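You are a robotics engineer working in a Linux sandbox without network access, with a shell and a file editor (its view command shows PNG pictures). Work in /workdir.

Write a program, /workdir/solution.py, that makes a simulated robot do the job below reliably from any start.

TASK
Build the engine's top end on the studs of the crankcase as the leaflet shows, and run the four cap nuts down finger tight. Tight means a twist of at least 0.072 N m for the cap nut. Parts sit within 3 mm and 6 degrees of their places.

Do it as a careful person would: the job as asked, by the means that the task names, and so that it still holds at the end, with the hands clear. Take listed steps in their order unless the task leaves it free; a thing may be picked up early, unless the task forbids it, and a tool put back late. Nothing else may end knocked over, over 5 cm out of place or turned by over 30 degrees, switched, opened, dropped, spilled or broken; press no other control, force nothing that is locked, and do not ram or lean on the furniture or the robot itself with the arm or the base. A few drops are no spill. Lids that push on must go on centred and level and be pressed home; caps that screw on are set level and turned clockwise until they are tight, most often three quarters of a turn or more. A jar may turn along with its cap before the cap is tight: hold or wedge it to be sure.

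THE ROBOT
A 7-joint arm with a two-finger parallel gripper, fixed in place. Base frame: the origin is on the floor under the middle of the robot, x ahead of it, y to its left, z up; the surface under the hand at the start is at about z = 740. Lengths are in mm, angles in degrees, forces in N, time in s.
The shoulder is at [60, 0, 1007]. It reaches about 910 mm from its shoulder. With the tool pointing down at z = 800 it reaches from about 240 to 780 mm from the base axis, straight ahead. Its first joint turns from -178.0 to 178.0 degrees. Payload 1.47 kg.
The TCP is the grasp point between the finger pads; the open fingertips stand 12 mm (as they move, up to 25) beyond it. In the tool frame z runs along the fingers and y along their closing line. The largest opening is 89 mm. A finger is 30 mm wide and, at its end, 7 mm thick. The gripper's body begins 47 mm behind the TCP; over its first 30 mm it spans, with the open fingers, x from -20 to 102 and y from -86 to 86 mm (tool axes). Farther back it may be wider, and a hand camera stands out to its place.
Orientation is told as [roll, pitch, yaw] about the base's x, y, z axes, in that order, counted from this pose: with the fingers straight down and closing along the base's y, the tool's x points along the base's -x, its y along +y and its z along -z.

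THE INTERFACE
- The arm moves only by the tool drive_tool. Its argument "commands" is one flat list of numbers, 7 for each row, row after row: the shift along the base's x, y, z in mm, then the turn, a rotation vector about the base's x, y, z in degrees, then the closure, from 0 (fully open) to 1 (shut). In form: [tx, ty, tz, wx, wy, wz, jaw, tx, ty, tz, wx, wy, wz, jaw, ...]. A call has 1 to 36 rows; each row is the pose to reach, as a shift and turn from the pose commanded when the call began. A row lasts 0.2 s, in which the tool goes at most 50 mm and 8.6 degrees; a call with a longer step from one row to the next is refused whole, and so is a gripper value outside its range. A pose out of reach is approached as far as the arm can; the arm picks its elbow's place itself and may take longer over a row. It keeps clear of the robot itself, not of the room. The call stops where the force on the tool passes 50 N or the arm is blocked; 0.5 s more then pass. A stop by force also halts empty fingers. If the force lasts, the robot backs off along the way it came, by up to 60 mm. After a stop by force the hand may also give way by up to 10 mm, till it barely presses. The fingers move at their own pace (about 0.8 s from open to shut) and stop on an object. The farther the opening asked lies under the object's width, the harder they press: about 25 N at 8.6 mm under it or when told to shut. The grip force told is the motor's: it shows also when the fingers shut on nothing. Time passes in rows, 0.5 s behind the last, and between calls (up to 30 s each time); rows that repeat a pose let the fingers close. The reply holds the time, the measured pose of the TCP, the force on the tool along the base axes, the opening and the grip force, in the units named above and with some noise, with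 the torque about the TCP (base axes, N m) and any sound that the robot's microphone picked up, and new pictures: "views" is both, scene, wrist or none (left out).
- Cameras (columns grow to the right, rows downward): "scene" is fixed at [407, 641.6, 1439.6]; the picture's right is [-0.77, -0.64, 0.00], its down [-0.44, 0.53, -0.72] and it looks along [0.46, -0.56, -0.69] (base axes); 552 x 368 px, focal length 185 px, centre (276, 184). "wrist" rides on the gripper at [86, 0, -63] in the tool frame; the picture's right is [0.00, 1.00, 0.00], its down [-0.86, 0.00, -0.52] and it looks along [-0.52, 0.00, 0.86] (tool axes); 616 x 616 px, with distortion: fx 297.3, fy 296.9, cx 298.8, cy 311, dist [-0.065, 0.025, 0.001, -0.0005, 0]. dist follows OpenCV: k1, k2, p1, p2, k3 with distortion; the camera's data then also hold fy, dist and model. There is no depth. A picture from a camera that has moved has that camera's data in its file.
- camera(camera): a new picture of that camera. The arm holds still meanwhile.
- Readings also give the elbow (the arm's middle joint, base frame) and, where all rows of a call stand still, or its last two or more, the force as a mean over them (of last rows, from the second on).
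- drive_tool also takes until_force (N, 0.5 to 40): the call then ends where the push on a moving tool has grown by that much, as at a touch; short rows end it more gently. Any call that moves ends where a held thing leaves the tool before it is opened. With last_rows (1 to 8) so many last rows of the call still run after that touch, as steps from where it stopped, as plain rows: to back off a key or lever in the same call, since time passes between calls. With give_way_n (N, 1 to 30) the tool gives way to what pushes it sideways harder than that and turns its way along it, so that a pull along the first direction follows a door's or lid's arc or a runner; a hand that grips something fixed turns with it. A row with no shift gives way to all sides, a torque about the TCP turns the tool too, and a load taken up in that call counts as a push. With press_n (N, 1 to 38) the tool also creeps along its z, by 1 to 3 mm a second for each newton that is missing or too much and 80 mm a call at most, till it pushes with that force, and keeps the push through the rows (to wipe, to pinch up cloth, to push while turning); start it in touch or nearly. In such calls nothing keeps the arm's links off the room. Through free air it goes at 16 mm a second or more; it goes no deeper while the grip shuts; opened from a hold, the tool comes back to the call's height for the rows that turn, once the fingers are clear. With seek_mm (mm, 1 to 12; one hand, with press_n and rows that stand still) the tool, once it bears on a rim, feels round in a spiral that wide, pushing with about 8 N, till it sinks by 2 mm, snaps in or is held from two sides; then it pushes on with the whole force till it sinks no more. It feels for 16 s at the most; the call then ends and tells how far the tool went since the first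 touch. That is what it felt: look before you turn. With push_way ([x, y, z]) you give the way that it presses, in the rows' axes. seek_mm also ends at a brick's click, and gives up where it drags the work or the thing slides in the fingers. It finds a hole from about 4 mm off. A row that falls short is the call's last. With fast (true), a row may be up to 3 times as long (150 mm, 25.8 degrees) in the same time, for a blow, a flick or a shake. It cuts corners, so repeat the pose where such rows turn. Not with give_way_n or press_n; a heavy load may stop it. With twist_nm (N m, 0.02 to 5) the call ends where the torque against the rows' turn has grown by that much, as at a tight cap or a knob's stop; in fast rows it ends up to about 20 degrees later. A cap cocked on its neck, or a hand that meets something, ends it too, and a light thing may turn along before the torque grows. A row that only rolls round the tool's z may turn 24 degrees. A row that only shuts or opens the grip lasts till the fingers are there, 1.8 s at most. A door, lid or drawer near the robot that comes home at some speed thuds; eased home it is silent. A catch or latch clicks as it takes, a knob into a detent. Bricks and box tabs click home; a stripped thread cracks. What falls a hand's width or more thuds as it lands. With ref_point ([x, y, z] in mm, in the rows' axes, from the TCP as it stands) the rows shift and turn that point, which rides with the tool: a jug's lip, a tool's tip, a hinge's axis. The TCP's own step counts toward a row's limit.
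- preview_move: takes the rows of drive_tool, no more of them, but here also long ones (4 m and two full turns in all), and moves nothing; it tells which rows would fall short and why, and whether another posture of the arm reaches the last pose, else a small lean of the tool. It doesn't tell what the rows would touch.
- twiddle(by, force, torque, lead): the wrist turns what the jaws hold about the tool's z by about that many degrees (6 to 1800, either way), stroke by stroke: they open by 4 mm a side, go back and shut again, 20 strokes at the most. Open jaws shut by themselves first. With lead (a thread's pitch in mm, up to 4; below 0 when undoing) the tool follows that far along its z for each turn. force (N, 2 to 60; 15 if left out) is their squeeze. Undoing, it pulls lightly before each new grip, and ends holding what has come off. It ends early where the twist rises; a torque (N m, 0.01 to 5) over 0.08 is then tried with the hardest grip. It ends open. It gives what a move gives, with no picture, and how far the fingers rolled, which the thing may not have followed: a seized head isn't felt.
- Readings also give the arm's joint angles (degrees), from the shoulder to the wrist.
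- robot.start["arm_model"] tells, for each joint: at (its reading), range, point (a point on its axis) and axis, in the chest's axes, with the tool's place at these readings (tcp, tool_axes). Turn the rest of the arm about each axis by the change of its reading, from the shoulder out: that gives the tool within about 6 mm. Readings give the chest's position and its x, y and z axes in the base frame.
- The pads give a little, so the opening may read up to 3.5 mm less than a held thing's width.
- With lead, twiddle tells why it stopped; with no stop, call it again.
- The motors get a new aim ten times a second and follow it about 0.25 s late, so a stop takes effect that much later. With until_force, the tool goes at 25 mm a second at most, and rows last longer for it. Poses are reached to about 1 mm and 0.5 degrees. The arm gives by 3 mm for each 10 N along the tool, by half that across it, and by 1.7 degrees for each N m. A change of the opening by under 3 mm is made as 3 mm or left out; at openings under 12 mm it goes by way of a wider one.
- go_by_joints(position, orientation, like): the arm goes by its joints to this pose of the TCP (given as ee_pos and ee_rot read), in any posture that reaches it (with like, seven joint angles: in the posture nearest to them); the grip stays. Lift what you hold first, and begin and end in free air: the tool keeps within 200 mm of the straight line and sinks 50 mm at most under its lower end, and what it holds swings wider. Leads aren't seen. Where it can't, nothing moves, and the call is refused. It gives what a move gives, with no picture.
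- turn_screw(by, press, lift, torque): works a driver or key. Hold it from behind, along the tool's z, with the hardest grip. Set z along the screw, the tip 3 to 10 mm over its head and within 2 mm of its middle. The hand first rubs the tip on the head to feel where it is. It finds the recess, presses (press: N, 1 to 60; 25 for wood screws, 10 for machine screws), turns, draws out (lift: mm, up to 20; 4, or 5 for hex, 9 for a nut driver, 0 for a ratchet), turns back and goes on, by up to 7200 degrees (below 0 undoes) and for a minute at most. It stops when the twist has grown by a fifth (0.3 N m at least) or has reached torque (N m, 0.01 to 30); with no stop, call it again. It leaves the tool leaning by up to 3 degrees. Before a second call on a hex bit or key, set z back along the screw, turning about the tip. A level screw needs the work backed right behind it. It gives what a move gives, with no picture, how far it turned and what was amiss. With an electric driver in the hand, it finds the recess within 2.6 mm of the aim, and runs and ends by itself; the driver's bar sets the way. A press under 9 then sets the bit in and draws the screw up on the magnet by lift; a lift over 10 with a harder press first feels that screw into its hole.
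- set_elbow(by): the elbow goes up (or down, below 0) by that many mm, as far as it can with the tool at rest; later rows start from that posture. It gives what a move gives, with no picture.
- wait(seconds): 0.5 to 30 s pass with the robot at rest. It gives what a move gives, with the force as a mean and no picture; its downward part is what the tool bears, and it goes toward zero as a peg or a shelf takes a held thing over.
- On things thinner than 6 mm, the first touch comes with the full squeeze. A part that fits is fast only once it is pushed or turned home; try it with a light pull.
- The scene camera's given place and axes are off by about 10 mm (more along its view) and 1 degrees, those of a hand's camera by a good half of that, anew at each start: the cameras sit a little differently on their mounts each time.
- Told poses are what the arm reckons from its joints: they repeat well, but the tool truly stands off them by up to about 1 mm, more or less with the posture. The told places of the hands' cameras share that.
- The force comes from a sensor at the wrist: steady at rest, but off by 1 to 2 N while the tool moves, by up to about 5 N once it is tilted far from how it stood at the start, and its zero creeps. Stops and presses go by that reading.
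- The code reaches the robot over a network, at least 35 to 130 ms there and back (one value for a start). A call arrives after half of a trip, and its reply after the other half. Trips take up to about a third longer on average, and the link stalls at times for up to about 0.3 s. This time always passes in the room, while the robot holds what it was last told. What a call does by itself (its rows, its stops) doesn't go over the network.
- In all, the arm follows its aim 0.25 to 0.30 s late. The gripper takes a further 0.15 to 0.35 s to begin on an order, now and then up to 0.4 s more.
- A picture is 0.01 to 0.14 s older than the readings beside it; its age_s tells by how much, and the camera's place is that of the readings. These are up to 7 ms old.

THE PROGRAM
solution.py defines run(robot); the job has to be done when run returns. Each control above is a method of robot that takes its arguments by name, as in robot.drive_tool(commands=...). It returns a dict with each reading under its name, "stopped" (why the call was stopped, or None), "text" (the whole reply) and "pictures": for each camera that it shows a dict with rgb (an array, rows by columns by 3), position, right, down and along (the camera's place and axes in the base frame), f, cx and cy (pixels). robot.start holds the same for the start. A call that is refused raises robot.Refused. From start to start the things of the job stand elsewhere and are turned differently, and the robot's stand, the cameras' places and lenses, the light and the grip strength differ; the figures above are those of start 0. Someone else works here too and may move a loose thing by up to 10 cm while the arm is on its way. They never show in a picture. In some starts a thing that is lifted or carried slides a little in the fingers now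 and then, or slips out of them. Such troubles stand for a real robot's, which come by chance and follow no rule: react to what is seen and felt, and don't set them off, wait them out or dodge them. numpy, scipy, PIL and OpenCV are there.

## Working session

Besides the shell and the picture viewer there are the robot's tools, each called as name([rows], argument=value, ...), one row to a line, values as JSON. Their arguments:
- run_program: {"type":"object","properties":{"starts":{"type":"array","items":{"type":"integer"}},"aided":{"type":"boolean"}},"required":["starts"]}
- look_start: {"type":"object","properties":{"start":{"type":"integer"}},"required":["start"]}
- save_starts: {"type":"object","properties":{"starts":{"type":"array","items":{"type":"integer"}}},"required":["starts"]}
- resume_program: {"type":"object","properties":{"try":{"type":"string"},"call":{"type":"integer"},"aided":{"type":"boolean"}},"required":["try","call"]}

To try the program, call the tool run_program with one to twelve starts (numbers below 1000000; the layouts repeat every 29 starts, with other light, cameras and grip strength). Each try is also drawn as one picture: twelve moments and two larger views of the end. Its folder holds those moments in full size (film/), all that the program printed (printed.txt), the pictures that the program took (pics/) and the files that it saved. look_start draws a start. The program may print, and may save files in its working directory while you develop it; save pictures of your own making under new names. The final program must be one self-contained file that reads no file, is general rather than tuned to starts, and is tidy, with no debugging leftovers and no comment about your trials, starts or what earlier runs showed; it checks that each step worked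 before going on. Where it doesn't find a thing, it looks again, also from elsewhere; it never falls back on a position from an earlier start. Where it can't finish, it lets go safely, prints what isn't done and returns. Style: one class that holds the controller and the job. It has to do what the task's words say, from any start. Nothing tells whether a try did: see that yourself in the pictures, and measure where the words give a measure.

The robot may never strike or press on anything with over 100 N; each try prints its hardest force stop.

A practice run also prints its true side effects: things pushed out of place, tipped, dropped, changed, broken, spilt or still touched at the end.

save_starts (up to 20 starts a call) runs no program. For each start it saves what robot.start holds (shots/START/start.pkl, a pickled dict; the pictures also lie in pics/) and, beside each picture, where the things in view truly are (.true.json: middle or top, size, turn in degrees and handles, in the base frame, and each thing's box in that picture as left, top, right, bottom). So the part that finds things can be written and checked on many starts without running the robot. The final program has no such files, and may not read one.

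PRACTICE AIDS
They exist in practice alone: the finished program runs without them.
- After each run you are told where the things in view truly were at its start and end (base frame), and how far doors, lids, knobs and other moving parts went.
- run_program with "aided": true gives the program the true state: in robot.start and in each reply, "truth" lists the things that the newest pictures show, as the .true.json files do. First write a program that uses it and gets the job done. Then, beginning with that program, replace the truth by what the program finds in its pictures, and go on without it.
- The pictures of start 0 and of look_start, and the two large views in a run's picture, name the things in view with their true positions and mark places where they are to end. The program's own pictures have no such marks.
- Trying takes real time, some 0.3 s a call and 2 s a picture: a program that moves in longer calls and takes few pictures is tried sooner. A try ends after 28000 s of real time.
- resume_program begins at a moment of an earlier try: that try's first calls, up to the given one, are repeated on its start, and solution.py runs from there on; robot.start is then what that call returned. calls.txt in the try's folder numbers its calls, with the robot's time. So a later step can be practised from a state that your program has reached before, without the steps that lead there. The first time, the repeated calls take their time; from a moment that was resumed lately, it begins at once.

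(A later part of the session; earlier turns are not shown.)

```bash
cd /workdir && cat src/60_grasps.py src/65_dragging.py
```

```text
    # ------------------------------------------------------------------ ways to take a thing

    @staticmethod
    def pinch(point, rotation, on_pad, opening, hold, cost, squeeze=0.0, roll=0.0, skew=0.0):
        """A grasp that puts a spot of the pads, given as (x, distance from the tips), at a point.

        A part that is taken with the hand rolled or skewed comes square to the pads as they shut.
        The hand may stay higher by `spare`, and the pads will still cover the point.
        """
        x, depth = on_pad
        askew = spin(skew * UP) @ rotation @ spin((roll, 0, 0))
        down = -askew[2]
        spare = min((depth - 1) / down[2], (13 - x * np.sign(down[0])) / (abs(down[0]) + 1e-6))
        spot = pose((-x, 0, depth + hold / 2 * abs(down[1]) - tip_reach(hold)))
        return Record(tool=pose(point, askew) @ spot, square=pose(point, rotation) @ spot, spare=max(spare, 0.0),
                      opening=opening, hold=hold, widths=(hold, min(hold + 9, FULL_OPEN)), squeeze=squeeze, cost=cost,
                      exact=not (roll or skew))

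    def grasps(self, thing):
        """All the ways to take a thing, with what speaks against each as its cost."""
        if thing.part.tint:
            return self.gasket_grasps(thing)
        if thing.part in CASTINGS:
            return itertools.chain(self.casting_grasps(thing), self.boss_grasps(thing) if thing.part is COVER else ())
        if thing.part is CAMSHAFT:
            return self.camshaft_grasps(thing)
        if lying(thing.pose):
            return self.lying_grasps(thing)
        return itertools.chain(self.standing_grasps(thing), self.corner_grasps(thing) if self.tucked(thing) else ())

    def tucked(self, thing):
        """Whether a small thing is in one of the corners under the crankcase's round ends."""
        return thing.part in (DOWEL, NUT) and bool(self.drum_gap(carry(thing.pose, bulk(thing.part))) < 28)

    def gasket_grasps(self, thing):
        """Grasps across the whole gasket, or across the strip at its end; the pads' lower corners hold it."""
        frame, strip = thing.pose, 13 if thing.part is FIRE_GASKET else 10
        for side, lean in itertools.product((0, 180), (0, 20, 35, 39, -20, -35, -45, -52)):
            corner = carry(frame, bearing(side) * 27 * np.sign(lean) - 4.5 * UP if lean else (-5, 0, -4.5))
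            on_pad, cost = (15 * np.sign(lean), 0), abs(lean) / 30
            yield self.pinch(corner, frame[:3, :3] @ attitude(side, lean), on_pad, 84, 74, cost, 71)
            if lean:
                yield self.pinch(carry(frame, (38.3 - strip / 2, 0, -5)), frame[:3, :3] @ attitude(side + 90, lean),
                                 on_pad, strip + 10, strip, cost + 3, strip - 4)

    def casting_grasps(self, thing):
        """Grasps of the cover's body, or of a side wall of the barrel or the head."""
        part, frame = thing.part, thing.pose
        x, y, opening, hold = {BARREL: (0, 33, 37, 26), HEAD: (-6, 32.3, 38, 27), COVER: (-2, 0, 58, 44)}[part]
        leans = (0, 10, -10, 20, -20) + (30, -30, 38, -40) * (part is COVER or bool(self.on_engine(thing)))
        for side, wall, lean, roll in itertools.product((0, 180), (1, -1), leans, (0, 8, 15) + (22,) * (part is COVER)):
            depth = 17 - 15 * np.sin(np.radians(abs(lean))) - hold / 2 * np.sin(np.radians(roll))
            key = np.clip(depth / 2, 3, 7)
            if y or roll or wall > 0:
                yield self.pinch(carry(frame, (x, wall * y, -key)), frame[:3, :3] @ attitude(side, lean),
                                 (lean / 6, max(depth - key, 2) + abs(lean) / 10), opening, hold,
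                                 side / 360 + abs(lean) / 7 + roll / 2.5, roll=roll * wall * (1 if side else -1))

    def boss_grasps(self, thing):
        """Grasps of one of the cover's bosses, from outside."""
        for (x, y), way, lean, roll in itertools.product(STUDS, (1, -1), (0, 15, 28), (0, 10, -10)):
            corner = carry(thing.pose, (x, 23.5 * np.sign(y), 30 * np.sin(np.radians(lean)) - 21 if lean else -15))
            yield self.pinch(corner, thing.pose[:3, :3] @ attitude(90 * way * np.sign(y), way * lean), (-15 * way, 0),
                             27, 16, 7 + x / 28 + lean / 7 + abs(roll) / 2.5, roll=roll)

    def camshaft_grasps(self, thing):
        """Grasps end to end, by the lobes, or by the inner bearing."""
        axis = thing.pose[:3, 2]
        level = spin((0, 0, heading(axis))) @ spin((0, angle_between(axis, UP) - 90, 0))
        for side, lean in itertools.product((0, 180), (0, 15, -15, 30, -30, -45)):
            for x, roll in itertools.product((0, 8, -8), (0, 6, -6)):
                yield self.pinch(carry(thing.pose, (0, 0, -1)), level @ attitude(side + 90, lean), (x, 3), FULL_OPEN, 80,
                                 abs(lean) / 10 + abs(x) / 6 + abs(roll) / 3, roll=roll)
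            for (along, hold, cost), roll in itertools.product(((9, 21, 4), (-9, 26, 6)), range(-30, 31, 10)):
                for opening in (hold + 10, hold + 6):
                    yield self.pinch(carry(thing.pose, (0, 0, along)), level @ attitude(side, lean, roll), (0, 6), opening,
                                     hold, cost + side / 360 + abs(lean) / 10 + abs(roll) / 7 + (hold + 10 - opening) / 3)

    def standing_grasps(self, thing):
        """Grasps of a dowel or nut that stands on either end."""
        part, upright = thing.part, thing.pose[2, 2] > 0
        foot = carry(thing.pose, (0, 0, 0 if upright else part.height))
        key, reach, hold = (11.5, 8, 10) if part is DOWEL else (7.5, 4, 13) if upright else (14, 5, 15.5)
        for side, lean, x, roll, play in itertools.product(range(0, 360, 15), (0, 12, -12, 24, -24, 30, -30, 36, -40, -50, -60),
                                                           (0, 6, -6, 11, -11), (0, 12, -12, 24, -24), (13, 7)):
            if x * lean > -150 and (play < 10 or not roll):
                yield self.pinch(foot + key * UP, attitude(side, lean), (x, reach * np.cos(np.radians(lean))),
                                 hold + play + abs(roll) / 6, hold,
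                                 abs(lean) / 20 + abs(x) / 15 + abs(roll) / 5 + (13 - play) / 4, roll=roll)

    def corner_grasps(self, thing):
        """Grasps of a standing dowel or nut with no more than a corner of the pads past its axis."""
        part, upright = thing.part, thing.pose[2, 2] > 0
        foot = carry(thing.pose, (0, 0, 0 if upright else part.height))
        key, hold = (11.5, 10) if part is DOWEL else (6.5, 13) if upright else (12, 15.5)
        corner = heading(self.engine[:3, :2] @ np.sign(carry(inverse(self.engine), foot)[:2]))
        for side, end, lean, roll, past, play in itertools.product(corner + np.arange(-44, 45, 4), (1, -1), range(0, 25, 4),
                                                                   range(-10, 11, 5), (3, 5), (6, 4)):
            grasp = self.pinch(foot + key * UP - past * bearing(side), attitude(side + 90 - 90 * end, end * lean),
                               (-15 * end, 0), hold + play + round(abs(roll) / 10), hold,
                               14 - 1.5 * past - play / 2 + abs(roll) / 4, roll=roll)
            grasp.spare, grasp.exact = 2.5, False
            yield grasp

    def lying_grasps(self, thing):
        """Grasps of a dowel or nut on its side: across its axis, or end to end."""
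        part, radius = thing.part, thing.part.profile[0, 1]
        middle, axis = self.middle(part, thing.pose), heading(thing.pose[:3, 2])
        cloud = carry(thing.pose, bulk(part))
        for turn, skew in itertools.product((0, 180, 90, 270), (0, 15, -15, 30, -30, 45, -45)):
            hold = part.height if turn % 180 else 2 * radius
            point = middle if turn % 180 or part is DOWEL else carry(thing.pose, (0, 0, 2))
            closing = bearing(axis + turn + skew + 90)
            spread = (cloud - point) @ closing
            point = point + closing * (spread.min() + spread.max()) / 2
            for lean, x, roll, play in itertools.product((0, 15, -15, 25, -25, 35, -35, -45, -55), (0, 6, -6, 11, -11),
                                                         (0, 10, -10), (12, 6)):
                if x * lean > -150 and (play < 10 or not roll):
                    yield self.pinch(point, attitude(axis + turn, lean), (x, min(4.0, radius - 1.5)), np.ptp(spread) + play,
                                     hold, abs(lean) / 40 + abs(x) / 15 + abs(roll) / 4 + abs(skew) / 10 + (12 - play) / 4
                                     + turn % 180 / 90, roll=roll, skew=skew)

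    # ------------------------------------------------------------------ choosing a grasp

    def play(self, chart, tool, widths, level):
        """The hand's leeway while its fingers go from one opening to another."""
        return min(self.leeway(chart, tool, width, level) for width in widths)

    def room(self, chart, tool, widths):
        """The highest level of margins that the hand keeps at a pose that is free."""
        return next((level - 1 for level in (1, 2, 3) if self.play(chart, tool, widths, level) < 0), 3)

    def reachable(self, chart, tool, width, load=None):
        """Whether the arm can come straight down to a pose, and get there from above the studs."""
        joints = self.posture(tool)
        if joints is None or self.leeway(chart, tool, width, 0, joints) < 0:
            return False
        way = self.ascent(tool, joints, CRUISE)
        return len(way) > 1 and not way[1].drawn and way[-1].tool[2, 3] >= self.bench + CRUISE and all(
            self.leeway(chart, step.tool, width, 1, step.joints, load) >= 0 for step in way if step.drawn)

    def fit_in(self, chart, thing, grasp, tucked):
        """Raises a grasp clear of what is under it, and adds to its cost; False if there is no room for it.

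        The hand comes to a thing from above, or along its fingers if the thing is tucked under an overhang.
        """
        widths = grasp.opening, grasp.hold
        lift = max(0.0, 0.5 - self.play(chart, grasp.tool, widths, 0))
        if lift > grasp.spare + 0.5:
            return False
        grasp.tool = shifted(grasp.tool, lift * UP)
        grasp.start = grasp.tool @ pose(-SLANT_IN * UP) if tucked else shifted(grasp.tool, 25 * UP)
        grasp.grip = inverse(shifted(grasp.square, lift * UP)) @ thing.pose
        if thing.part is DOWEL and grasp.grip[2, 2] > 0:
            grasp.grip = grasp.grip @ pose(DOWEL.height * UP, TOOL_DOWN)
        room = self.room(chart, grasp.tool, widths)
        for fineness in (1, 3) if tucked else ():
            clearance = min(self.case_gap(grasp.tool, width, fineness) for width in widths)
            if clearance < 0.4:
                return False
            grasp.cost += 2 * max(2 - clearance, 0)
        grasp.cost += 3 * lift / (grasp.spare + 1) + CRAMPED[room]
        grasp.cost += 4 * sum(np.all(np.less(gap(grasp.tool, tool), (12, 25))) for tool in self.failed)
        return True

    def choose(self, thing, seat, without=()):
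        """The best grasp, or None. Its plan leads onto the seat or, if that is better, to a free place on the bench."""
        part, chart, sites = thing.part, self.chart([thing, *without]), self.sites(thing)
        tucked = self.tucked(thing)
        under = self.close_chart([thing, self.drums, *without]) if tucked else chart
        queue = sorted((grasp.cost, rank, grasp, False) for rank, grasp in enumerate(self.grasps(thing)))
        plans, best, tried, floor = {}, None, 0, DETOUR * (1 + thing.relaid) * (seat is None)
        while queue and not (best and (queue[0][0] + floor >= best.cost or tried > 25)):
            _, rank, grasp, fitted = heapq.heappop(queue)
            if not fitted:
                if self.fit_in(under, thing, grasp, tucked):
                    heapq.heappush(queue, (grasp.cost, rank, grasp, True))
                continue
            if self.posture(grasp.tool) is None:
                continue
            direct = grasp.exact or part not in (DOWEL, NUT)
            key = (direct, *np.round(grasp.grip[:3, 2:] * (30, 0.7)).flat) if part in (DOWEL, NUT) else rank
            if key not in plans:
                plans[key] = self.plan(chart, thing, seat if direct else None, sites, grasp.grip, grasp.widths)
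                tried += best is not None
            if plan := plans[key]:
                grasp.cost, grasp.seats = grasp.cost + plan.cost, plan.seats
                stages = [(under, grasp.tool)] + [(chart, grasp.start)] * tucked
                if (not best or grasp.cost < best.cost) and all(
                        self.reachable(*stage, grasp.opening, carry(grasp.grip, bulk(part))) for stage in stages):
                    best = grasp
        return best

    def plan(self, chart, thing, seat, sites, grip, widths):
        """What is best done with a thing in this grip, or None; each setting down makes the next one dearer."""
        seating = None if seat is None else self.seating(chart, thing.part, seat, grip, widths)
        detour = DETOUR * (1 + thing.relaid)
        if seating and seating.cost < detour:
            return seating
        parking = self.parking(chart, thing.part, sites, grip, widths)
        if parking:
            parking.cost += detour
        return min(filter(None, (seating, parking)), key=lambda plan: plan.cost, default=None)

    def seating(self, chart, part, seat, grip, widths):
        """The best way to bring a held part down onto its seat: the part's pose there, and how far it must fall."""
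        entry, least, best = self.entry_height(part, seat), DOWEL_FALL * (part is DOWEL), None
        if part is NUT and (angle_between(grip[:3, 2], -UP) > 4 or np.hypot(*grip[:2, 3]) > 2.5):
            return None
        for turn in range(0, 360, 15) if part in (DOWEL, NUT) else (0,):
            target = seat @ flat(0, 0, 0, turn)
            above = shifted(target, entry * UP) @ inverse(grip)
            falls = [max(least, entry - self.play(chart, above, widths, level)) for level in (0, 1)]
            cost = (falls[0] - least) / (4 if part.tint else 12) + min(falls[1] - falls[0], 20) / 30
            if falls[0] > entry - 6 or best and cost >= best.cost:
                continue
            low = shifted(target, falls[0] * UP) @ inverse(grip)
            joints = self.posture(shifted(above, HOVER * UP))
            if joints is not None and (lower := self.posture(low, joints)) is not None:
                cost += abs(joints[6]) / 200
                if (not best or cost < best.cost) and self.leeway(chart, low, widths[1], 0, lower) > -0.1:
                    best = Record(seats=True, target=target, fall=falls[0], entry=entry, cost=cost)
        return best

    def entry_height(self, part, seat):
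        """How far over its seat a part is when it meets the studs' tips."""
        return self.engine[2, 3] + STUD_TIP - carry(seat, bulk(part))[:, 2].min()

    def sites(self, thing):
        """A few free, level places to set a thing down; for a gasket, the free places on the rack."""
        part, relief = thing.part, self.relief([thing])
        if part.tint:
            places = [rack.pose @ flat(0, y, part.height, yaw) @ pose((12.4, 0, 0))
                      for rack in self.things if rack.part is RACK for y in (-112, 0, 112) for yaw in (0, 180)]
            return [place for place in places if gap(place, thing.pose)[0] > 50
                    and self.lookup(relief, carry(place, bulk(part))).max() < place[2, 3] - part.height + 0.3]
        grid = self.lattice(self.area, *AREA, 4)
        heights = cv2.dilate(relief, disc(2))[::4, ::4] - self.bench
        radius = (np.linalg.norm(bulk(part)[:, :2], axis=1).max() if part.profile is None else part.height) / 4
        level = heights - cv2.erode(heights, disc(0.6 * radius + 4)) < 1
        free = cv2.dilate(heights, disc(radius + 5)) < heights + 1
        inside = cv2.erode(self.bench_top[::4, ::4], disc(radius + 6)) > 0
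        inside &= np.all(np.abs(self.cells(grid) - AREA) < SEARCHED - 4 * radius - 20, -1)
        reach = np.linalg.norm((grid - self.shoulder)[..., :2], axis=-1)
        room = cv2.distanceTransform(np.uint8(heights < 30), cv2.DIST_L2, 5) * 4
        merit = 10 + np.minimum(room, 130) / 40 - np.maximum(np.abs(reach - 480) - 80, 0) / 40
        merit += np.minimum(cv2.distanceTransform(np.uint8(level & free), cv2.DIST_L2, 5), 5) / 5
        merit -= np.linalg.norm(grid - thing.pose[:3, 3], axis=-1) / 400
        merit *= level & free & inside & (heights < 14) & (np.abs(reach - 490) < 190)
        return [pose(grid[top] + heights[top] * UP) for top in peaks(merit, 15, 1)[:4]]

    def parking(self, chart, part, sites, grip, widths):
        """The best way to set a held part down: the tool's pose, and the part's pose once it has come to rest."""
        axis, options = TOOL_DOWN @ grip[:3, 2], []
        hinge = unit(np.cross(axis, UP) + (0, 1e-6, 0))
        for rank, site in enumerate(sites):
            if part.tint:
                options.append((np.linalg.norm(site[:3, 3] - self.shoulder) / 200 - 2, site @ inverse(grip)))
                continue
            for (tilt, cost), side in itertools.product(RESTS.get(part, {0: 0}).items(), range(0, 360, 45)):
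                tool = pose(rotation=spin(side * UP) @ spin(hinge * (angle_between(axis, UP) - tilt)) @ TOOL_DOWN)
                cloud = carry(tool @ grip, bulk(part))
                tool = shifted(tool, site[:3, 3] - np.r_[cloud[:, :2].mean(0), cloud[:, 2].min()])
                options.append((cost + rank / 3, tool))
        ranked = []
        for cost, tool in options:
            drop = max(0.3, -self.play(chart, tool, widths, 1))
            if drop < (20 if part in (DOWEL, NUT) else 5):
                ranked.append((cost + drop / 8, shifted(tool, drop * UP), drop))
        for cost, tool, drop in sorted(ranked, key=first):
            if self.reachable(chart, tool, widths[1], carry(grip, bulk(part))):
                return Record(seats=False, tool=tool, rest=shifted(tool @ grip, -drop * UP), cost=cost)
        return None

    # ------------------------------------------------------------------ drawing a thing out of a tight place

    def touches(self, chart, thing):
        """Costs and poses of the shut hand with its fingertips on a thing's top; the cheapest first."""
        top = np.r_[self.middle(thing.part, thing.pose)[:2], carry(thing.pose, bulk(thing.part))[:, 2].max()]
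        tops = carry(thing.pose, TOUCH_SPOTS[thing.part]) if thing.part in TOUCH_SPOTS else [top]
        options = []
        for side, lean, roll in itertools.product(range(0, 360, 15), (0, 10, -10, 20, -20, -30, -45), range(-24, 25, 8)):
            rotation = attitude(side, lean, roll)
            for top, spot in itertools.product(tops, itertools.product((-13, 0, 13), (-5, 0, 5))):
                lowest = rotation[2, :2] @ spot + np.abs(rotation[2, :2]) @ (13, 5) < 0.1
                if lowest or thing.part in (DOWEL, NUT) and np.hypot(lean, roll) < 25:
                    tool = pose(top, rotation) @ pose(-np.r_[spot, tip_reach(0)])
                    if self.leeway(chart, tool, 0, 0) > 1:
                        tight = CRAMPED[self.room(chart, tool, [0])]
                        options.append((np.hypot(lean, roll) / 8 + np.linalg.norm(spot) / 15 + tight, tool))
        return sorted(options, key=first)

    def slides(self, thing):
        """The shifts that are open to a thing; first those that end in the open and within easy reach."""
        relief, middle = self.relief([thing]), self.middle(thing.part, thing.pose)
        cloud = carry(thing.pose, bulk(thing.part))
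        foot, core = cloud[:, 2].min(), middle + 0.6 * (cloud - middle)
        room = cv2.distanceTransform(np.uint8(relief < foot + 18), cv2.DIST_L2, 5)
        options = []
        for way in range(0, 360, 10):
            for length in range(3, 41 if thing.part.profile is not None else 91, 3):
                shift = length * bearing(way)
                under = self.lookup(relief, core + shift)
                if under.max() > foot + 3.5 or not self.lookup(self.bench_top, core + 1.3 * shift).all():
                    break
                far = max(np.linalg.norm((middle + shift - self.shoulder)[:2]) - 650, 0)
                cost = far / 3 + length / 10 + 4 * (under.min() < foot - 4) - min(self.lookup(room, core + shift).min(), 40)
                options.append((cost, shift))
        return [shift for _, shift in sorted(options, key=first)]

    def dragging(self, thing):
        """The hand's pose and the shift for a drag; if possible one after which the thing can be taken."""
        chart, plans = self.chart([thing]), []
        usable = (touch for touch in self.touches(chart, thing) if self.reachable(chart, touch[1], 0))
        touches = list(itertools.islice(usable, 60))
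        for shift in self.slides(thing):
            if any(np.linalg.norm(shift - other) < 0.35 * np.linalg.norm(shift) for _, other in plans):
                continue
            for _, tool in sorted(touches, key=lambda touch: touch[0] + 8 * abs(touch[1][:3, 2] @ unit(shift))):
                if all(self.leeway(chart, shifted(tool, part * shift), 0, 0) > 0 for part in (0.33, 0.67, 1)) \
                        and self.reachable(chart, shifted(tool, shift), 0):
                    plans.append((tool, shift))
                    if self.choose(Record(part=thing.part, pose=shifted(thing.pose, shift), relaid=0), None, [thing]):
                        return plans[-1]
                    break
            if len(plans) > 5:
                break
        if not plans:
            self.doubtful.append(self.middle(thing.part, thing.pose))
            raise Mishap(f"the {thing.part.name} can't be got at")
        return plans[0]

    def drag(self, thing):
        """Draws a thing along with the shut fingertips pressed lightly on its top."""
        if thing.part.tint or self.on_engine(thing):
            raise Mishap(f"the {thing.part.name} can't be got at")
        tool, shift = self.dragging(thing)
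        self.set_width(0)
        self.lower_by_steps(self.approach(shifted(tool, 6 * UP)))
        if self.sink(tool[2, 3] - 3, 1.5, 2) or self.tool[2, 3] > tool[2, 3] + 4:
            raise Mishap(f"the fingertips do not find the top of the {thing.part.name}")
        count, start = int(np.linalg.norm(shift) / 3) + 1, self.tool
        self.rub(np.outer(np.r_[0, 0, 0:count + 1] / count, np.r_[shift, 0, 0, 0]), DRAG_PRESS.get(thing.part, 5))
        thing.pose = shifted(thing.pose, (self.tool[:3, 3] - start[:3, 3]) * (1, 1, 0))
        self.rise()
        self.locate(thing)

    def rub(self, rows, press, way=-UP, **options):
        """Runs through rows with the fingers pressed against something."""
        self.drive(rows, press_n=press, push_way=way.tolist(), **options)
        self.aim = self.tool

    def rolling(self, thing):
        """How to roll a thing that stands in a corner outward along the crankcase's end, or None.

        The shut fingers start with their narrow side 3 mm off it, slanted to pass under the round end.
        """
        part, foot = thing.part, self.middle(thing.part, thing.pose) - thing.part.height / 2 * UP
        x, y, _ = carry(inverse(self.engine), foot)
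        away, outward, radius = np.sign(x) * self.engine[:3, 0], np.sign(y) * self.engine[:3, 1], part.profile[0, 1]
        slack, length = max(x - CASE_BODY[1], CASE_BODY[0] - x) - radius, min(12, 2 * (CASE_BODY[2] + 1 - abs(y)))
        if lying(thing.pose) or slack > 16 or length < 3:
            return None
        chart, under = self.chart([thing]), self.close_chart([thing, self.drums])
        pinch, stroke = -(3 + slack) * away, length * outward
        for height, ahead, roll, end in itertools.product((3.5, 5.5, 7.5, 9), (0, 2), (36, 30, 24, 20, 16), (1, -1)):
            rotation = spin(roll * np.cross(UP, outward)) @ attitude(heading(end * away))
            corner = (-15 * end, 7 * np.sign(rotation[:, 1] @ outward), tip_reach(0))
            tool = pose(foot + (radius + 3) * away + ahead * outward + height * UP - rotation @ corner, rotation)
            stages = [shifted(tool, shift) for shift in (0, pinch, pinch + stroke)]
            if all(self.case_gap(stage, 0) > 0.7 and self.reachable(under, stage, 0) for stage in stages) \
                    and self.reachable(chart, tool @ pose(-SLANT_IN * UP), 0):
                return tool, pinch, stroke
        return None

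    def roll_out(self, thing, tool, pinch, stroke):
        self.set_width(0)
        self.lower_by_steps(self.approach(tool @ pose(-SLANT_IN * UP)))
        if self.close_in(tool) > 2.5:
            raise Mishap(f"something is in the fingers' way to the {thing.part.name}")
        self.glide(shifted(tool, pinch + 2 * unit(pinch)), 1.5, until_force=3)
        self.rub(np.outer(np.r_[0, 0:9] / 8, np.r_[stroke, 0, 0, 0]), 4, unit(pinch))
        self.glide(shifted(self.aim, -3 * unit(pinch)), 2)
        thing.pose = shifted(thing.pose, pinch - 3 * unit(pinch) + stroke / 2)
        self.rise()

    def pressing(self, thing, seat):
        """The best pose of the hand with a corner of each fingertip on the long sides of a gasket on its seat."""
        chart, options = self.chart([thing]), []
        for side, lean, x in itertools.product((0, 180), range(-55, 56, 5), range(-16, 17, 4)):
            tool = self.pinch(carry(seat, (x, 0, 0.5)), seat[:3, :3] @ attitude(side, lean), (15 * np.sign(lean), 0),
                              PRESSING_WIDTH, PRESSING_WIDTH, 0).tool
            if all(self.leeway(chart, shifted(tool, along * seat[:3, 0]), PRESSING_WIDTH, 0) > 0 for along in (-3, 0, 3)):
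                options.append((abs(x) / 8 + abs(lean) / 15 + 2 * sum(gap(tool, old)[0] < 5 for old in self.failed), tool))
        for _, tool in sorted(options, key=first):
            if self.reachable(chart, tool, PRESSING_WIDTH):
                return tool
        raise Mishap(f"the {thing.part.name} can't be got at")

    def rub_in(self, thing, seat):
        """Works a gasket that has stuck down over the dowels, with the fingertips going round in small circles."""
        tool = self.pressing(thing, seat)
        self.failed.append(tool)
        self.set_width(PRESSING_WIDTH)
        above = shifted(tool, (carry(thing.pose, bulk(thing.part))[:, 2].max() - seat[2, 3] + 5) * UP)
        self.lower_by_steps(self.approach(above))
        for radius in (1.2, 1.8, 2.2):
            self.sink(tool[2, 3] - 1.5, 1.5, 3)
            if self.tool[2, 3] < tool[2, 3] + 0.7:
                break
            self.rub(circling(radius), 4, ref_point=((seat[:3, 3] - tool[:3, 3]) * (1, 1, 0)).tolist())
        self.rise()

    def shake_down(self, thing, seat):
        """Works a casting that has stuck down the studs, held by its top and going round in small circles."""
        chart = self.chart([thing])
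        grasps = [grasp for grasp in self.casting_grasps(thing) if grasp.exact and self.fit_in(chart, thing, grasp, False)]
        for grasp in sorted(grasps, key=lambda grasp: grasp.cost):
            if all(self.reachable(chart, shifted(grasp.tool, -drop * UP), grasp.opening) for drop in (0, 6)):
                break
        else:
            raise Mishap(f"the {thing.part.name} can't be got at")
        self.grip(thing, grasp)
        start = self.aim
        for radius in (1.5, 2.5):
            if self.sink(max(start[2, 3] - 5, start[2, 3] + seat[2, 3] - thing.pose[2, 3]), 1, 6):
                break
            self.drive(circling(radius) - (0, 0, 2, 0, 0, 0), ref_point=((seat[:3, 3] - start[:3, 3]) * (1, 1, 0)).tolist())
            self.aim = shifted(self.aim, -2 * UP)
        self.let_go(seat)

    def coax(self, thing, seat):
        """Brings down a flat part that has stuck on the studs; False if it is better lifted off and put on anew."""
        off = thing.pose[:3, 3] - seat[:3, 3]
        thing.relaid += 1
        if np.hypot(*off[:2]) > 5 or off[2] > self.entry_height(thing.part, seat) - 5 or thing.relaid % 3 == 0:
            if self.choose(thing, seat):
                return False
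        (self.rub_in if thing.part.tint else self.shake_down)(thing, seat)
        return True
```

```bash
cd /workdir && cat src/70_handling.py src/80_job.py; cat dev/restore.py dev/x.py
```

```text
    # ------------------------------------------------------------------ handling

    def grip(self, thing, grasp):
        name = thing.part.name
        self.set_width(grasp.opening)
        path = self.approach(grasp.start)
        self.failed.append(grasp.tool)
        self.lower_by_steps(path)
        if not self.on_engine(thing):
            self.confirm(thing)
        if self.close_in(grasp.tool) > 2.5:
            raise Mishap(f"something is in the fingers' way to the {name}")
        self.set_width(grasp.squeeze)
        least = max(grasp.hold - 5, 0.7 * grasp.hold, grasp.squeeze + 1.2)
        if not least < self.width < grasp.hold + 7:
            self.set_width(grasp.opening)
            if thing not in self.built:
                self.things.remove(thing)
                self.strayed = thing.part
            raise Mishap(f"the fingers did not get the {name}")
        self.things.remove(thing)
        self.held = Record(thing=thing, grip=grasp.grip, least=least, widths=grasp.widths)

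    def take(self, thing, grasp):
        self.grip(thing, grasp)
        if not (self.glide(grasp.start, 5, until_force=20) and self.rise()):
            self.let_go(self.tool @ grasp.grip)
            raise Mishap(f"the {thing.part.name} does not come free")
        self.failed.pop()

    def let_go(self, frame):
        """Opens the fingers and leaves the thing, which is taken to be at that pose."""
        held, self.held = self.held, None
        self.set_width(held.widths[1])
        held.thing.pose = frame
        self.things.append(held.thing)
        self.rise()

    def inspect(self):
        """Measures how the held thing sits in the fingers; of a slim one, too little shows."""
        held, part = self.held, self.held.thing.part
        if part.profile is not None and self.width < 40:
            return
        view, fits = self.snap(), []
        for start in [np.zeros(3)] + [6 * bearing(angle)[[0, 2, 1]] for angle in range(0, 360, 60)]:
            frame, share = self.fit_part([view], part, self.tool @ shifted(held.grip, start), (3, 1, 3, 3, 5, 4),
                                         (10, 6, 4, 2, 2), self.tool)
            fits.append((share - 0.06 * start.any(), inverse(self.tool) @ frame))
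        share, grip = max(fits, key=first)
        if share > 0.45 and (part in CASTINGS or gap(grip, held.grip)[0] > 2.5):
            held.grip = grip

    def put_down(self):
        """Sets the held thing down at a free place."""
        held, thing = self.held, self.held.thing
        plan = self.parking(self.chart(), thing.part, self.sites(thing), held.grip, held.widths)
        if plan is None:
            raise Mishap(f"there is no place to set the {thing.part.name} down")
        self.lower_by_steps(self.approach(plan.tool)[:-1])
        if self.close_in(plan.tool) > 12:
            raise Mishap(f"the place for the {thing.part.name} is not free")
        thing.relaid += 1
        self.let_go(plan.rest)

    def put_on(self, seat):
        """Brings the held part down the studs; False if it sits in the fingers so that this can't be done."""
        held = self.held
        part, chart = held.thing.part, self.chart()
        for measured in (False, True):
            plan = self.seating(chart, part, seat, held.grip, held.widths)
            if plan is None:
                return False
            goal = plan.target @ inverse(held.grip)
            self.travel(shifted(goal, (plan.entry + HOVER) * UP))
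            if not measured:
                self.inspect()
        self.settle(shifted(goal, (plan.entry + 8) * UP), 10)
        if part is NUT:
            self.start_nut(shifted(goal, plan.entry * UP))
            self.run_down(goal[2, 3])
        else:
            self.lower(goal[2, 3] + max(plan.fall + 10, plan.entry - 20), goal[2, 3] + plan.fall)
        self.let_go(seat)
        return True

    def sink(self, height, pace, force=5):
        """Takes the tool straight down to a height; False if it meets something first."""
        way = height - self.aim[2, 3]
        return way > -0.2 or self.glide(shifted(self.aim, way * UP), pace, until_force=force)

    def lower(self, entered, height):
        """Takes the held part onto the studs, feeling for the way in if it bears on their tips, and down them."""
        for _ in range(3):
            if self.sink(entered, 2):
                break
            self.feel()
        if self.tool[2, 3] > entered + 2:
            raise Mishap(f"the {self.held.thing.part.name} does not go onto the studs")
        if any(self.sink(height + 10, 5) for _ in range(3)):
            self.sink(height, 1.5)

    def feel(self):
        self.pause(3, press_n=9, seek_mm=3, push_way=[0, 0, -1])
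        self.aim = self.tool
        self.check_hold()

    def start_nut(self, entry):
        """Sets the held nut on its stud's tip."""
        self.glide(shifted(entry, -3.5 * UP), 1, until_force=4)
        if self.tool[2, 3] > entry[2, 3] - 1.2:
            self.feel()
        off = self.tool[:3, 3] - entry[:3, 3]
        if off[2] > -1.2 or np.hypot(*off[:2]) > 2.5:
            raise Mishap("the cap nut does not find its stud")

    def turn_nut(self, by):
        """Turns the nut between the fingers; returns why that stopped, if it did."""
        axis = self.aim
        stopped = self.call("twiddle", by=by, force=15, torque=NUT_TWIST * (1 if by > 0 else 2),
                            lead=np.sign(by).item())["stopped"]
        self.aim, self.jaw = self.tool, 1 - self.width / FULL_OPEN if self.width > 17 else 1.0
        if not stopped:
            self.settle(shifted(axis, (self.tool[2, 3] - axis[2, 3]) * UP), 5)
        return stopped

    def run_down(self, height):
        """Turns the nut until it is tight, with the tool at about that height.

        A nut that binds high up is undone, and one that doesn't take is lifted off.
        """
        start = self.tool[2, 3]
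        for _ in range(7):
            stopped = self.turn_nut(720)
            if self.tool[2, 3] < height - 4 or stopped and self.tool[2, 3] > height + 3.5:
                break
            if stopped and self.tight(stopped):
                return
        self.turn_nut(-min(1800, 360 * (start - self.tool[2, 3] + 1)))
        self.set_width(0)
        self.check_hold()
        raise Mishap("the cap nut does not run down")

    def tighten(self, nut, seat):
        """Turns a nut that is on its stud until it is tight."""
        chart = self.chart([nut])
        grasps = [grasp for grasp in self.standing_grasps(nut) if grasp.cost == 0
                  and self.fit_in(chart, nut, grasp, False) and self.reachable(chart, grasp.tool, grasp.opening)]
        if not grasps:
            raise Mishap("a cap nut can't be got at")
        grasp = min(grasps, key=lambda grasp: grasp.cost + abs(self.solve(grasp.tool)[6]) / 200)
        self.grip(nut, grasp)
        self.failed.pop()
        self.run_down(grasp.tool[2, 3] + seat[2, 3] - nut.pose[2, 3])
        self.let_go(seat)

    @staticmethod
    def tight(stopped):
        twist = re.search(r"([\d.]+) N m", stopped)
        return "torque asked for" in stopped or bool(twist) and float(twist[1]) > 0.8 * NUT_TWIST

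    # ------------------------------------------------------------------ the job

    def loose(self):
        return [thing for thing in self.things if thing not in self.built and thing.part not in FIXTURES]

    def select(self, part, seat):
        """The thing of a kind that is easiest to bring to a seat; first of all one that is on the engine."""
        things = [thing for thing in self.loose() if thing.part is part]
        if not things:
            raise Mishap(f"no {part.name} is in sight")

        def trouble(thing):
            grasp = self.choose(thing, seat)
            return not self.on_engine(thing), grasp.cost - 3 * thing.relaid if grasp else np.inf

        return min(things, key=trouble) if len(things) > 1 else things[0]

    def riders(self, thing):
        """The loose things that lie on a gasket."""
        def rides(other):
            cloud = carry(inverse(thing.pose) @ other.pose, bulk(other.part))
            over = (np.abs(cloud[:, 0] + 12.4) < 53) & (np.abs(cloud[:, 1]) < 39)
            return other.part.profile is not None and over.any() and cloud[:, 2].mean() > -1

        return [other for other in self.loose() if thing.part.tint and rides(other)]

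    def hindrance(self, thing, seat, spared):
        """The loose thing that keeps the hand from another, if there is one."""
        near = sorted((other for other in self.loose() if other not in spared and gap(thing.pose, other.pose)[0] < 200),
                      key=lambda other: gap(thing.pose, other.pose)[0])
        if near and self.choose(thing, seat, near):
            return next(other for count, other in enumerate(near, 1) if self.choose(thing, seat, near[:count]))
        return None

    def move(self, thing, seat=None, spared=()):
        """One move toward bringing a thing onto a seat or, with none, to a free place. True if it was put on the seat."""
        if not self.on_engine(thing):
            self.locate(thing)
        riders, spared = self.riders(thing), (thing, *spared)
        if not riders and (grasp := self.choose(thing, seat)):
            self.take(thing, grasp)
            if grasp.seats and self.put_on(seat):
                return True
            self.put_down()
        elif other := riders[0] if riders else self.hindrance(thing, seat, spared):
            self.move(other, None, spared)
        elif self.tucked(thing) and (plan := self.rolling(thing)):
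            self.roll_out(thing, *plan)
        else:
            self.drag(thing)
        return False

    def shut_in(self, thing):
        """Whether the stack will make a thing hard to get at by the time that it is needed."""
        if self.tucked(thing):
            return True
        turn = max(index for index, (part, _) in enumerate(STACK) if part is thing.part)
        stack = [Record(part=part, pose=self.engine @ seat) for part, seat in STACK[:turn] if part in CASTINGS]
        if not stack or thing.relaid or gap(thing.pose, self.engine)[0] > 400:
            return False
        present, costs = self.things, []
        for standing in ([], stack):
            self.things = [other for other in present if other.part in FIXTURES] + standing
            grasp = self.choose(thing, None if thing.part.profile is not None else self.engine @ STACK[turn][1])
            costs.append(grasp.cost if grasp else np.inf)
        self.things = present
        return costs[1] >= costs[0] + 3

    def tidy(self):
        """Moves a thing that would be shut in; True if there is none."""
        thing = next(filter(self.shut_in, self.loose()), None)
        if thing:
            self.move(thing)
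        return thing is None

    def missing(self, part):
        return sum(kind is part for kind, _ in STACK) - sum(thing.part is part for thing in self.things)

    def advance(self, part, seat):
        """Moves one thing: a part onto its seat, or what must be moved first. True once the part sits."""
        if self.strayed is part and self.missing(part) and (frame := self.examine(part, seat)) is not None:
            self.things.append(Record(part=part, pose=frame, relaid=0))
        self.strayed = None
        thing = self.select(part, seat)
        if part is NUT and np.linalg.norm(thing.pose[:2, 3] - seat[:2, 3]) < 3 and self.on_engine(thing):
            self.tighten(thing, seat)
        elif not self.sits(thing, seat):
            stuck = part.profile is None and self.on_engine(thing)
            if not (stuck and self.coax(thing, seat) or self.move(thing, seat)):
                return False
        frame = self.examine(part, seat)
        thing.pose = seat if frame is None else frame
        if not self.sits(thing, seat):
            print(f"the {part.name} has stuck over its seat; trying again")
            return False
        thing.pose = seat
        self.built.append(thing)
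        return True

    def free_hand(self):
        if self.held and not self.glide(shifted(self.aim, 12 * UP), 3, until_force=20):
            self.let_go(self.tool @ self.held.grip)
        self.rise()
        if self.held:
            self.put_down()

    def recover(self):
        """Gets the hand free and empty, and looks everything over again."""
        try:
            self.free_hand()
        finally:
            self.take_stock(self.scan())

    def persist(self, step, remedy, tries):
        """Repeats a step until it returns True, with the remedy after each mishap."""
        upset = None
        for _ in range(tries):
            try:
                if upset:
                    remedy()
                upset = None
                if step():
                    return
            except Mishap as mishap:
                upset = mishap
                print(f"{mishap}; trying again")
        raise Mishap(str(upset or "the part does not come to sit"))

    def install(self, part, seat):
        self.persist(lambda: self.advance(part, seat), self.recover, 14)

    def recheck_nuts(self):
        """Goes over the nuts once more, as each may have been eased by those that came after it."""
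        for nut in self.built[-4:]:
            seat = nut.pose
            self.persist(lambda: self.tighten(nut, seat) or True, self.free_hand, 3)

    def work(self):
        try:
            self.persist(self.survey, lambda: None, 3)
            try:
                self.persist(self.tidy, self.recover, 14)
            except Mishap:
                self.recover()
            for part, seat in STACK:
                self.install(part, self.engine @ seat)
            self.recheck_nuts()
            print("The top end is built and its four cap nuts are tight.")
        except Mishap as mishap:
            left = ", ".join(part.name for part, _ in STACK[len(self.built):])
            print(f"Stopped: {mishap}. " + (f"Not fitted: {left}." if left else "The cap nuts are not all checked."))
            if self.engine is not None:
                with contextlib.suppress(Mishap):
                    self.free_hand()


def run(robot):
    cv2.setNumThreads(1)
    TopEndBuilder(robot).work()

def restore(b,name,n):
    D=pickle.load(open('/workdir/runs/%s/meta.pk'%name,'rb')); b.mount,b.told_axes,b.area,b.engine=D['mount'],D['told_axes'],D['area'],D['engine']
    b.to_cells=shifted(inverse(b.area),(*AREA,740.))
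    b.ground,b.bench_top=pickle.load(open('/workdir/runs/%s/ground.pk'%name,'rb')); BY={p.name:p for p in list(TRUE)+[CRANKCASE,DRUMS]}
    m=[m for m in D['meta'] if m['n']<=n][-1]; b.things=[Record(part=BY[k],pose=p,relaid=0) for k,p,_ in m['things']]; b.built=[t for t,(_,_,x) in zip(b.things,m['things']) if x and t.part is not CRANKCASE]
    if not any(t.part is DRUMS for t in b.things): b.things.append(Record(part=DRUMS,pose=b.engine))
    b.drums=[t for t in b.things if t.part is DRUMS][0]
    pickle.dump((b.ground,b.bench_top),open('ground.pk','wb')); b.jaw=1-b.width/FULL_OPEN; b.scans=1; b.snap(); b.balance_colours([b.expose(cv2.imread(f)[:,:,::-1]) for f in sorted(__import__('glob').glob('/workdir/runs/%s/pics/*_wrist.png'%name))[4:12]])
def which(robot,runs):
    import glob
    for f in sorted(glob.glob('/workdir/runs/%s_start*/meta.pk'%runs)):
        if np.allclose(pickle.load(open(f,'rb'))['start']['ee_pos'],robot.start['ee_pos'],atol=.5): return f.split('/')[-2]
def run(robot):
    cv2.setNumThreads(1); b=Dev(robot)
    try:
        b.survey(); e=b.engine[:3,3]
        if abs(e[0]-622.4)<3 and abs(e[1]-57)<3:
            t=[t for t in b.things if t.part is COVER][0]; b.move(t); b.locate(t)
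        if abs(e[0]-657.7)<3 and abs(e[1]-92)<3:
            t=[t for t in b.things if t.part is DOWEL and b.tucked(t)][0]; b.move(t); b.locate(t)
    except Exception: print(traceback.format_exc())
    try:
        b.free_hand()
        rack=[t for t in b.things if t.part is RACK][0]; block=[t for t in b.things if t.part is BLOCK][0]
        for k,t in enumerate([t for t in b.things if t.part is DOWEL]):
          try:
            b.locate(t); g=b.choose(t,None); b.take(t,g); h=b.held
            P=[b.sites(t)[0][:3,3],carry(block.pose,(20,-10,0)),carry(rack.pose,(10,56,0)),b.sites(t)[-1][:3,3]][k]
            opts=[(abs(angle_between(attitude(side,lean)@h.grip[:3,2],UP)-80)+abs(lean)/3,pose(P+35*UP,attitude(side,lean))@pose(-h.grip[:3,3])) for side in range(0,360,45) for lean in (0,20,40,55,-20,-40,-55)]
            T=next(T for _,T in sorted(opts,key=first) if b.reachable(b.chart(),T,20))
            b.lower_by_steps(b.approach(T)); print('tilt',angle_between((b.tool@h.grip)[:3,2],UP)); b.let_go(pose(P)); b.things.remove(t)
          except Exception: print(traceback.format_exc()[-200:]); b.free_hand()
        b.take_stock(b.scan()); b.scan()
        TR={}
        for m in b.meta[-16:]:
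            for t in m['truth']:
                if 'hollow' in t['name']: TR[tuple(np.round(np.array(t['centre'])/6))]=t
        for t in TR.values():
            print(t['centre'],t['tilt'],[b.where(x)+' %.2f'%x.score for x in b.things if x.part is DOWEL and np.linalg.norm(b.middle(DOWEL,x.pose)-t['centre'])<10])
            b.tag='close'; b.info=t
            if t['centre'][2]>700:
                for _ in b.look_round(DOWEL,pose(np.array(t['centre'])-8*UP),2): pass
    except Exception: print(traceback.format_exc())
```

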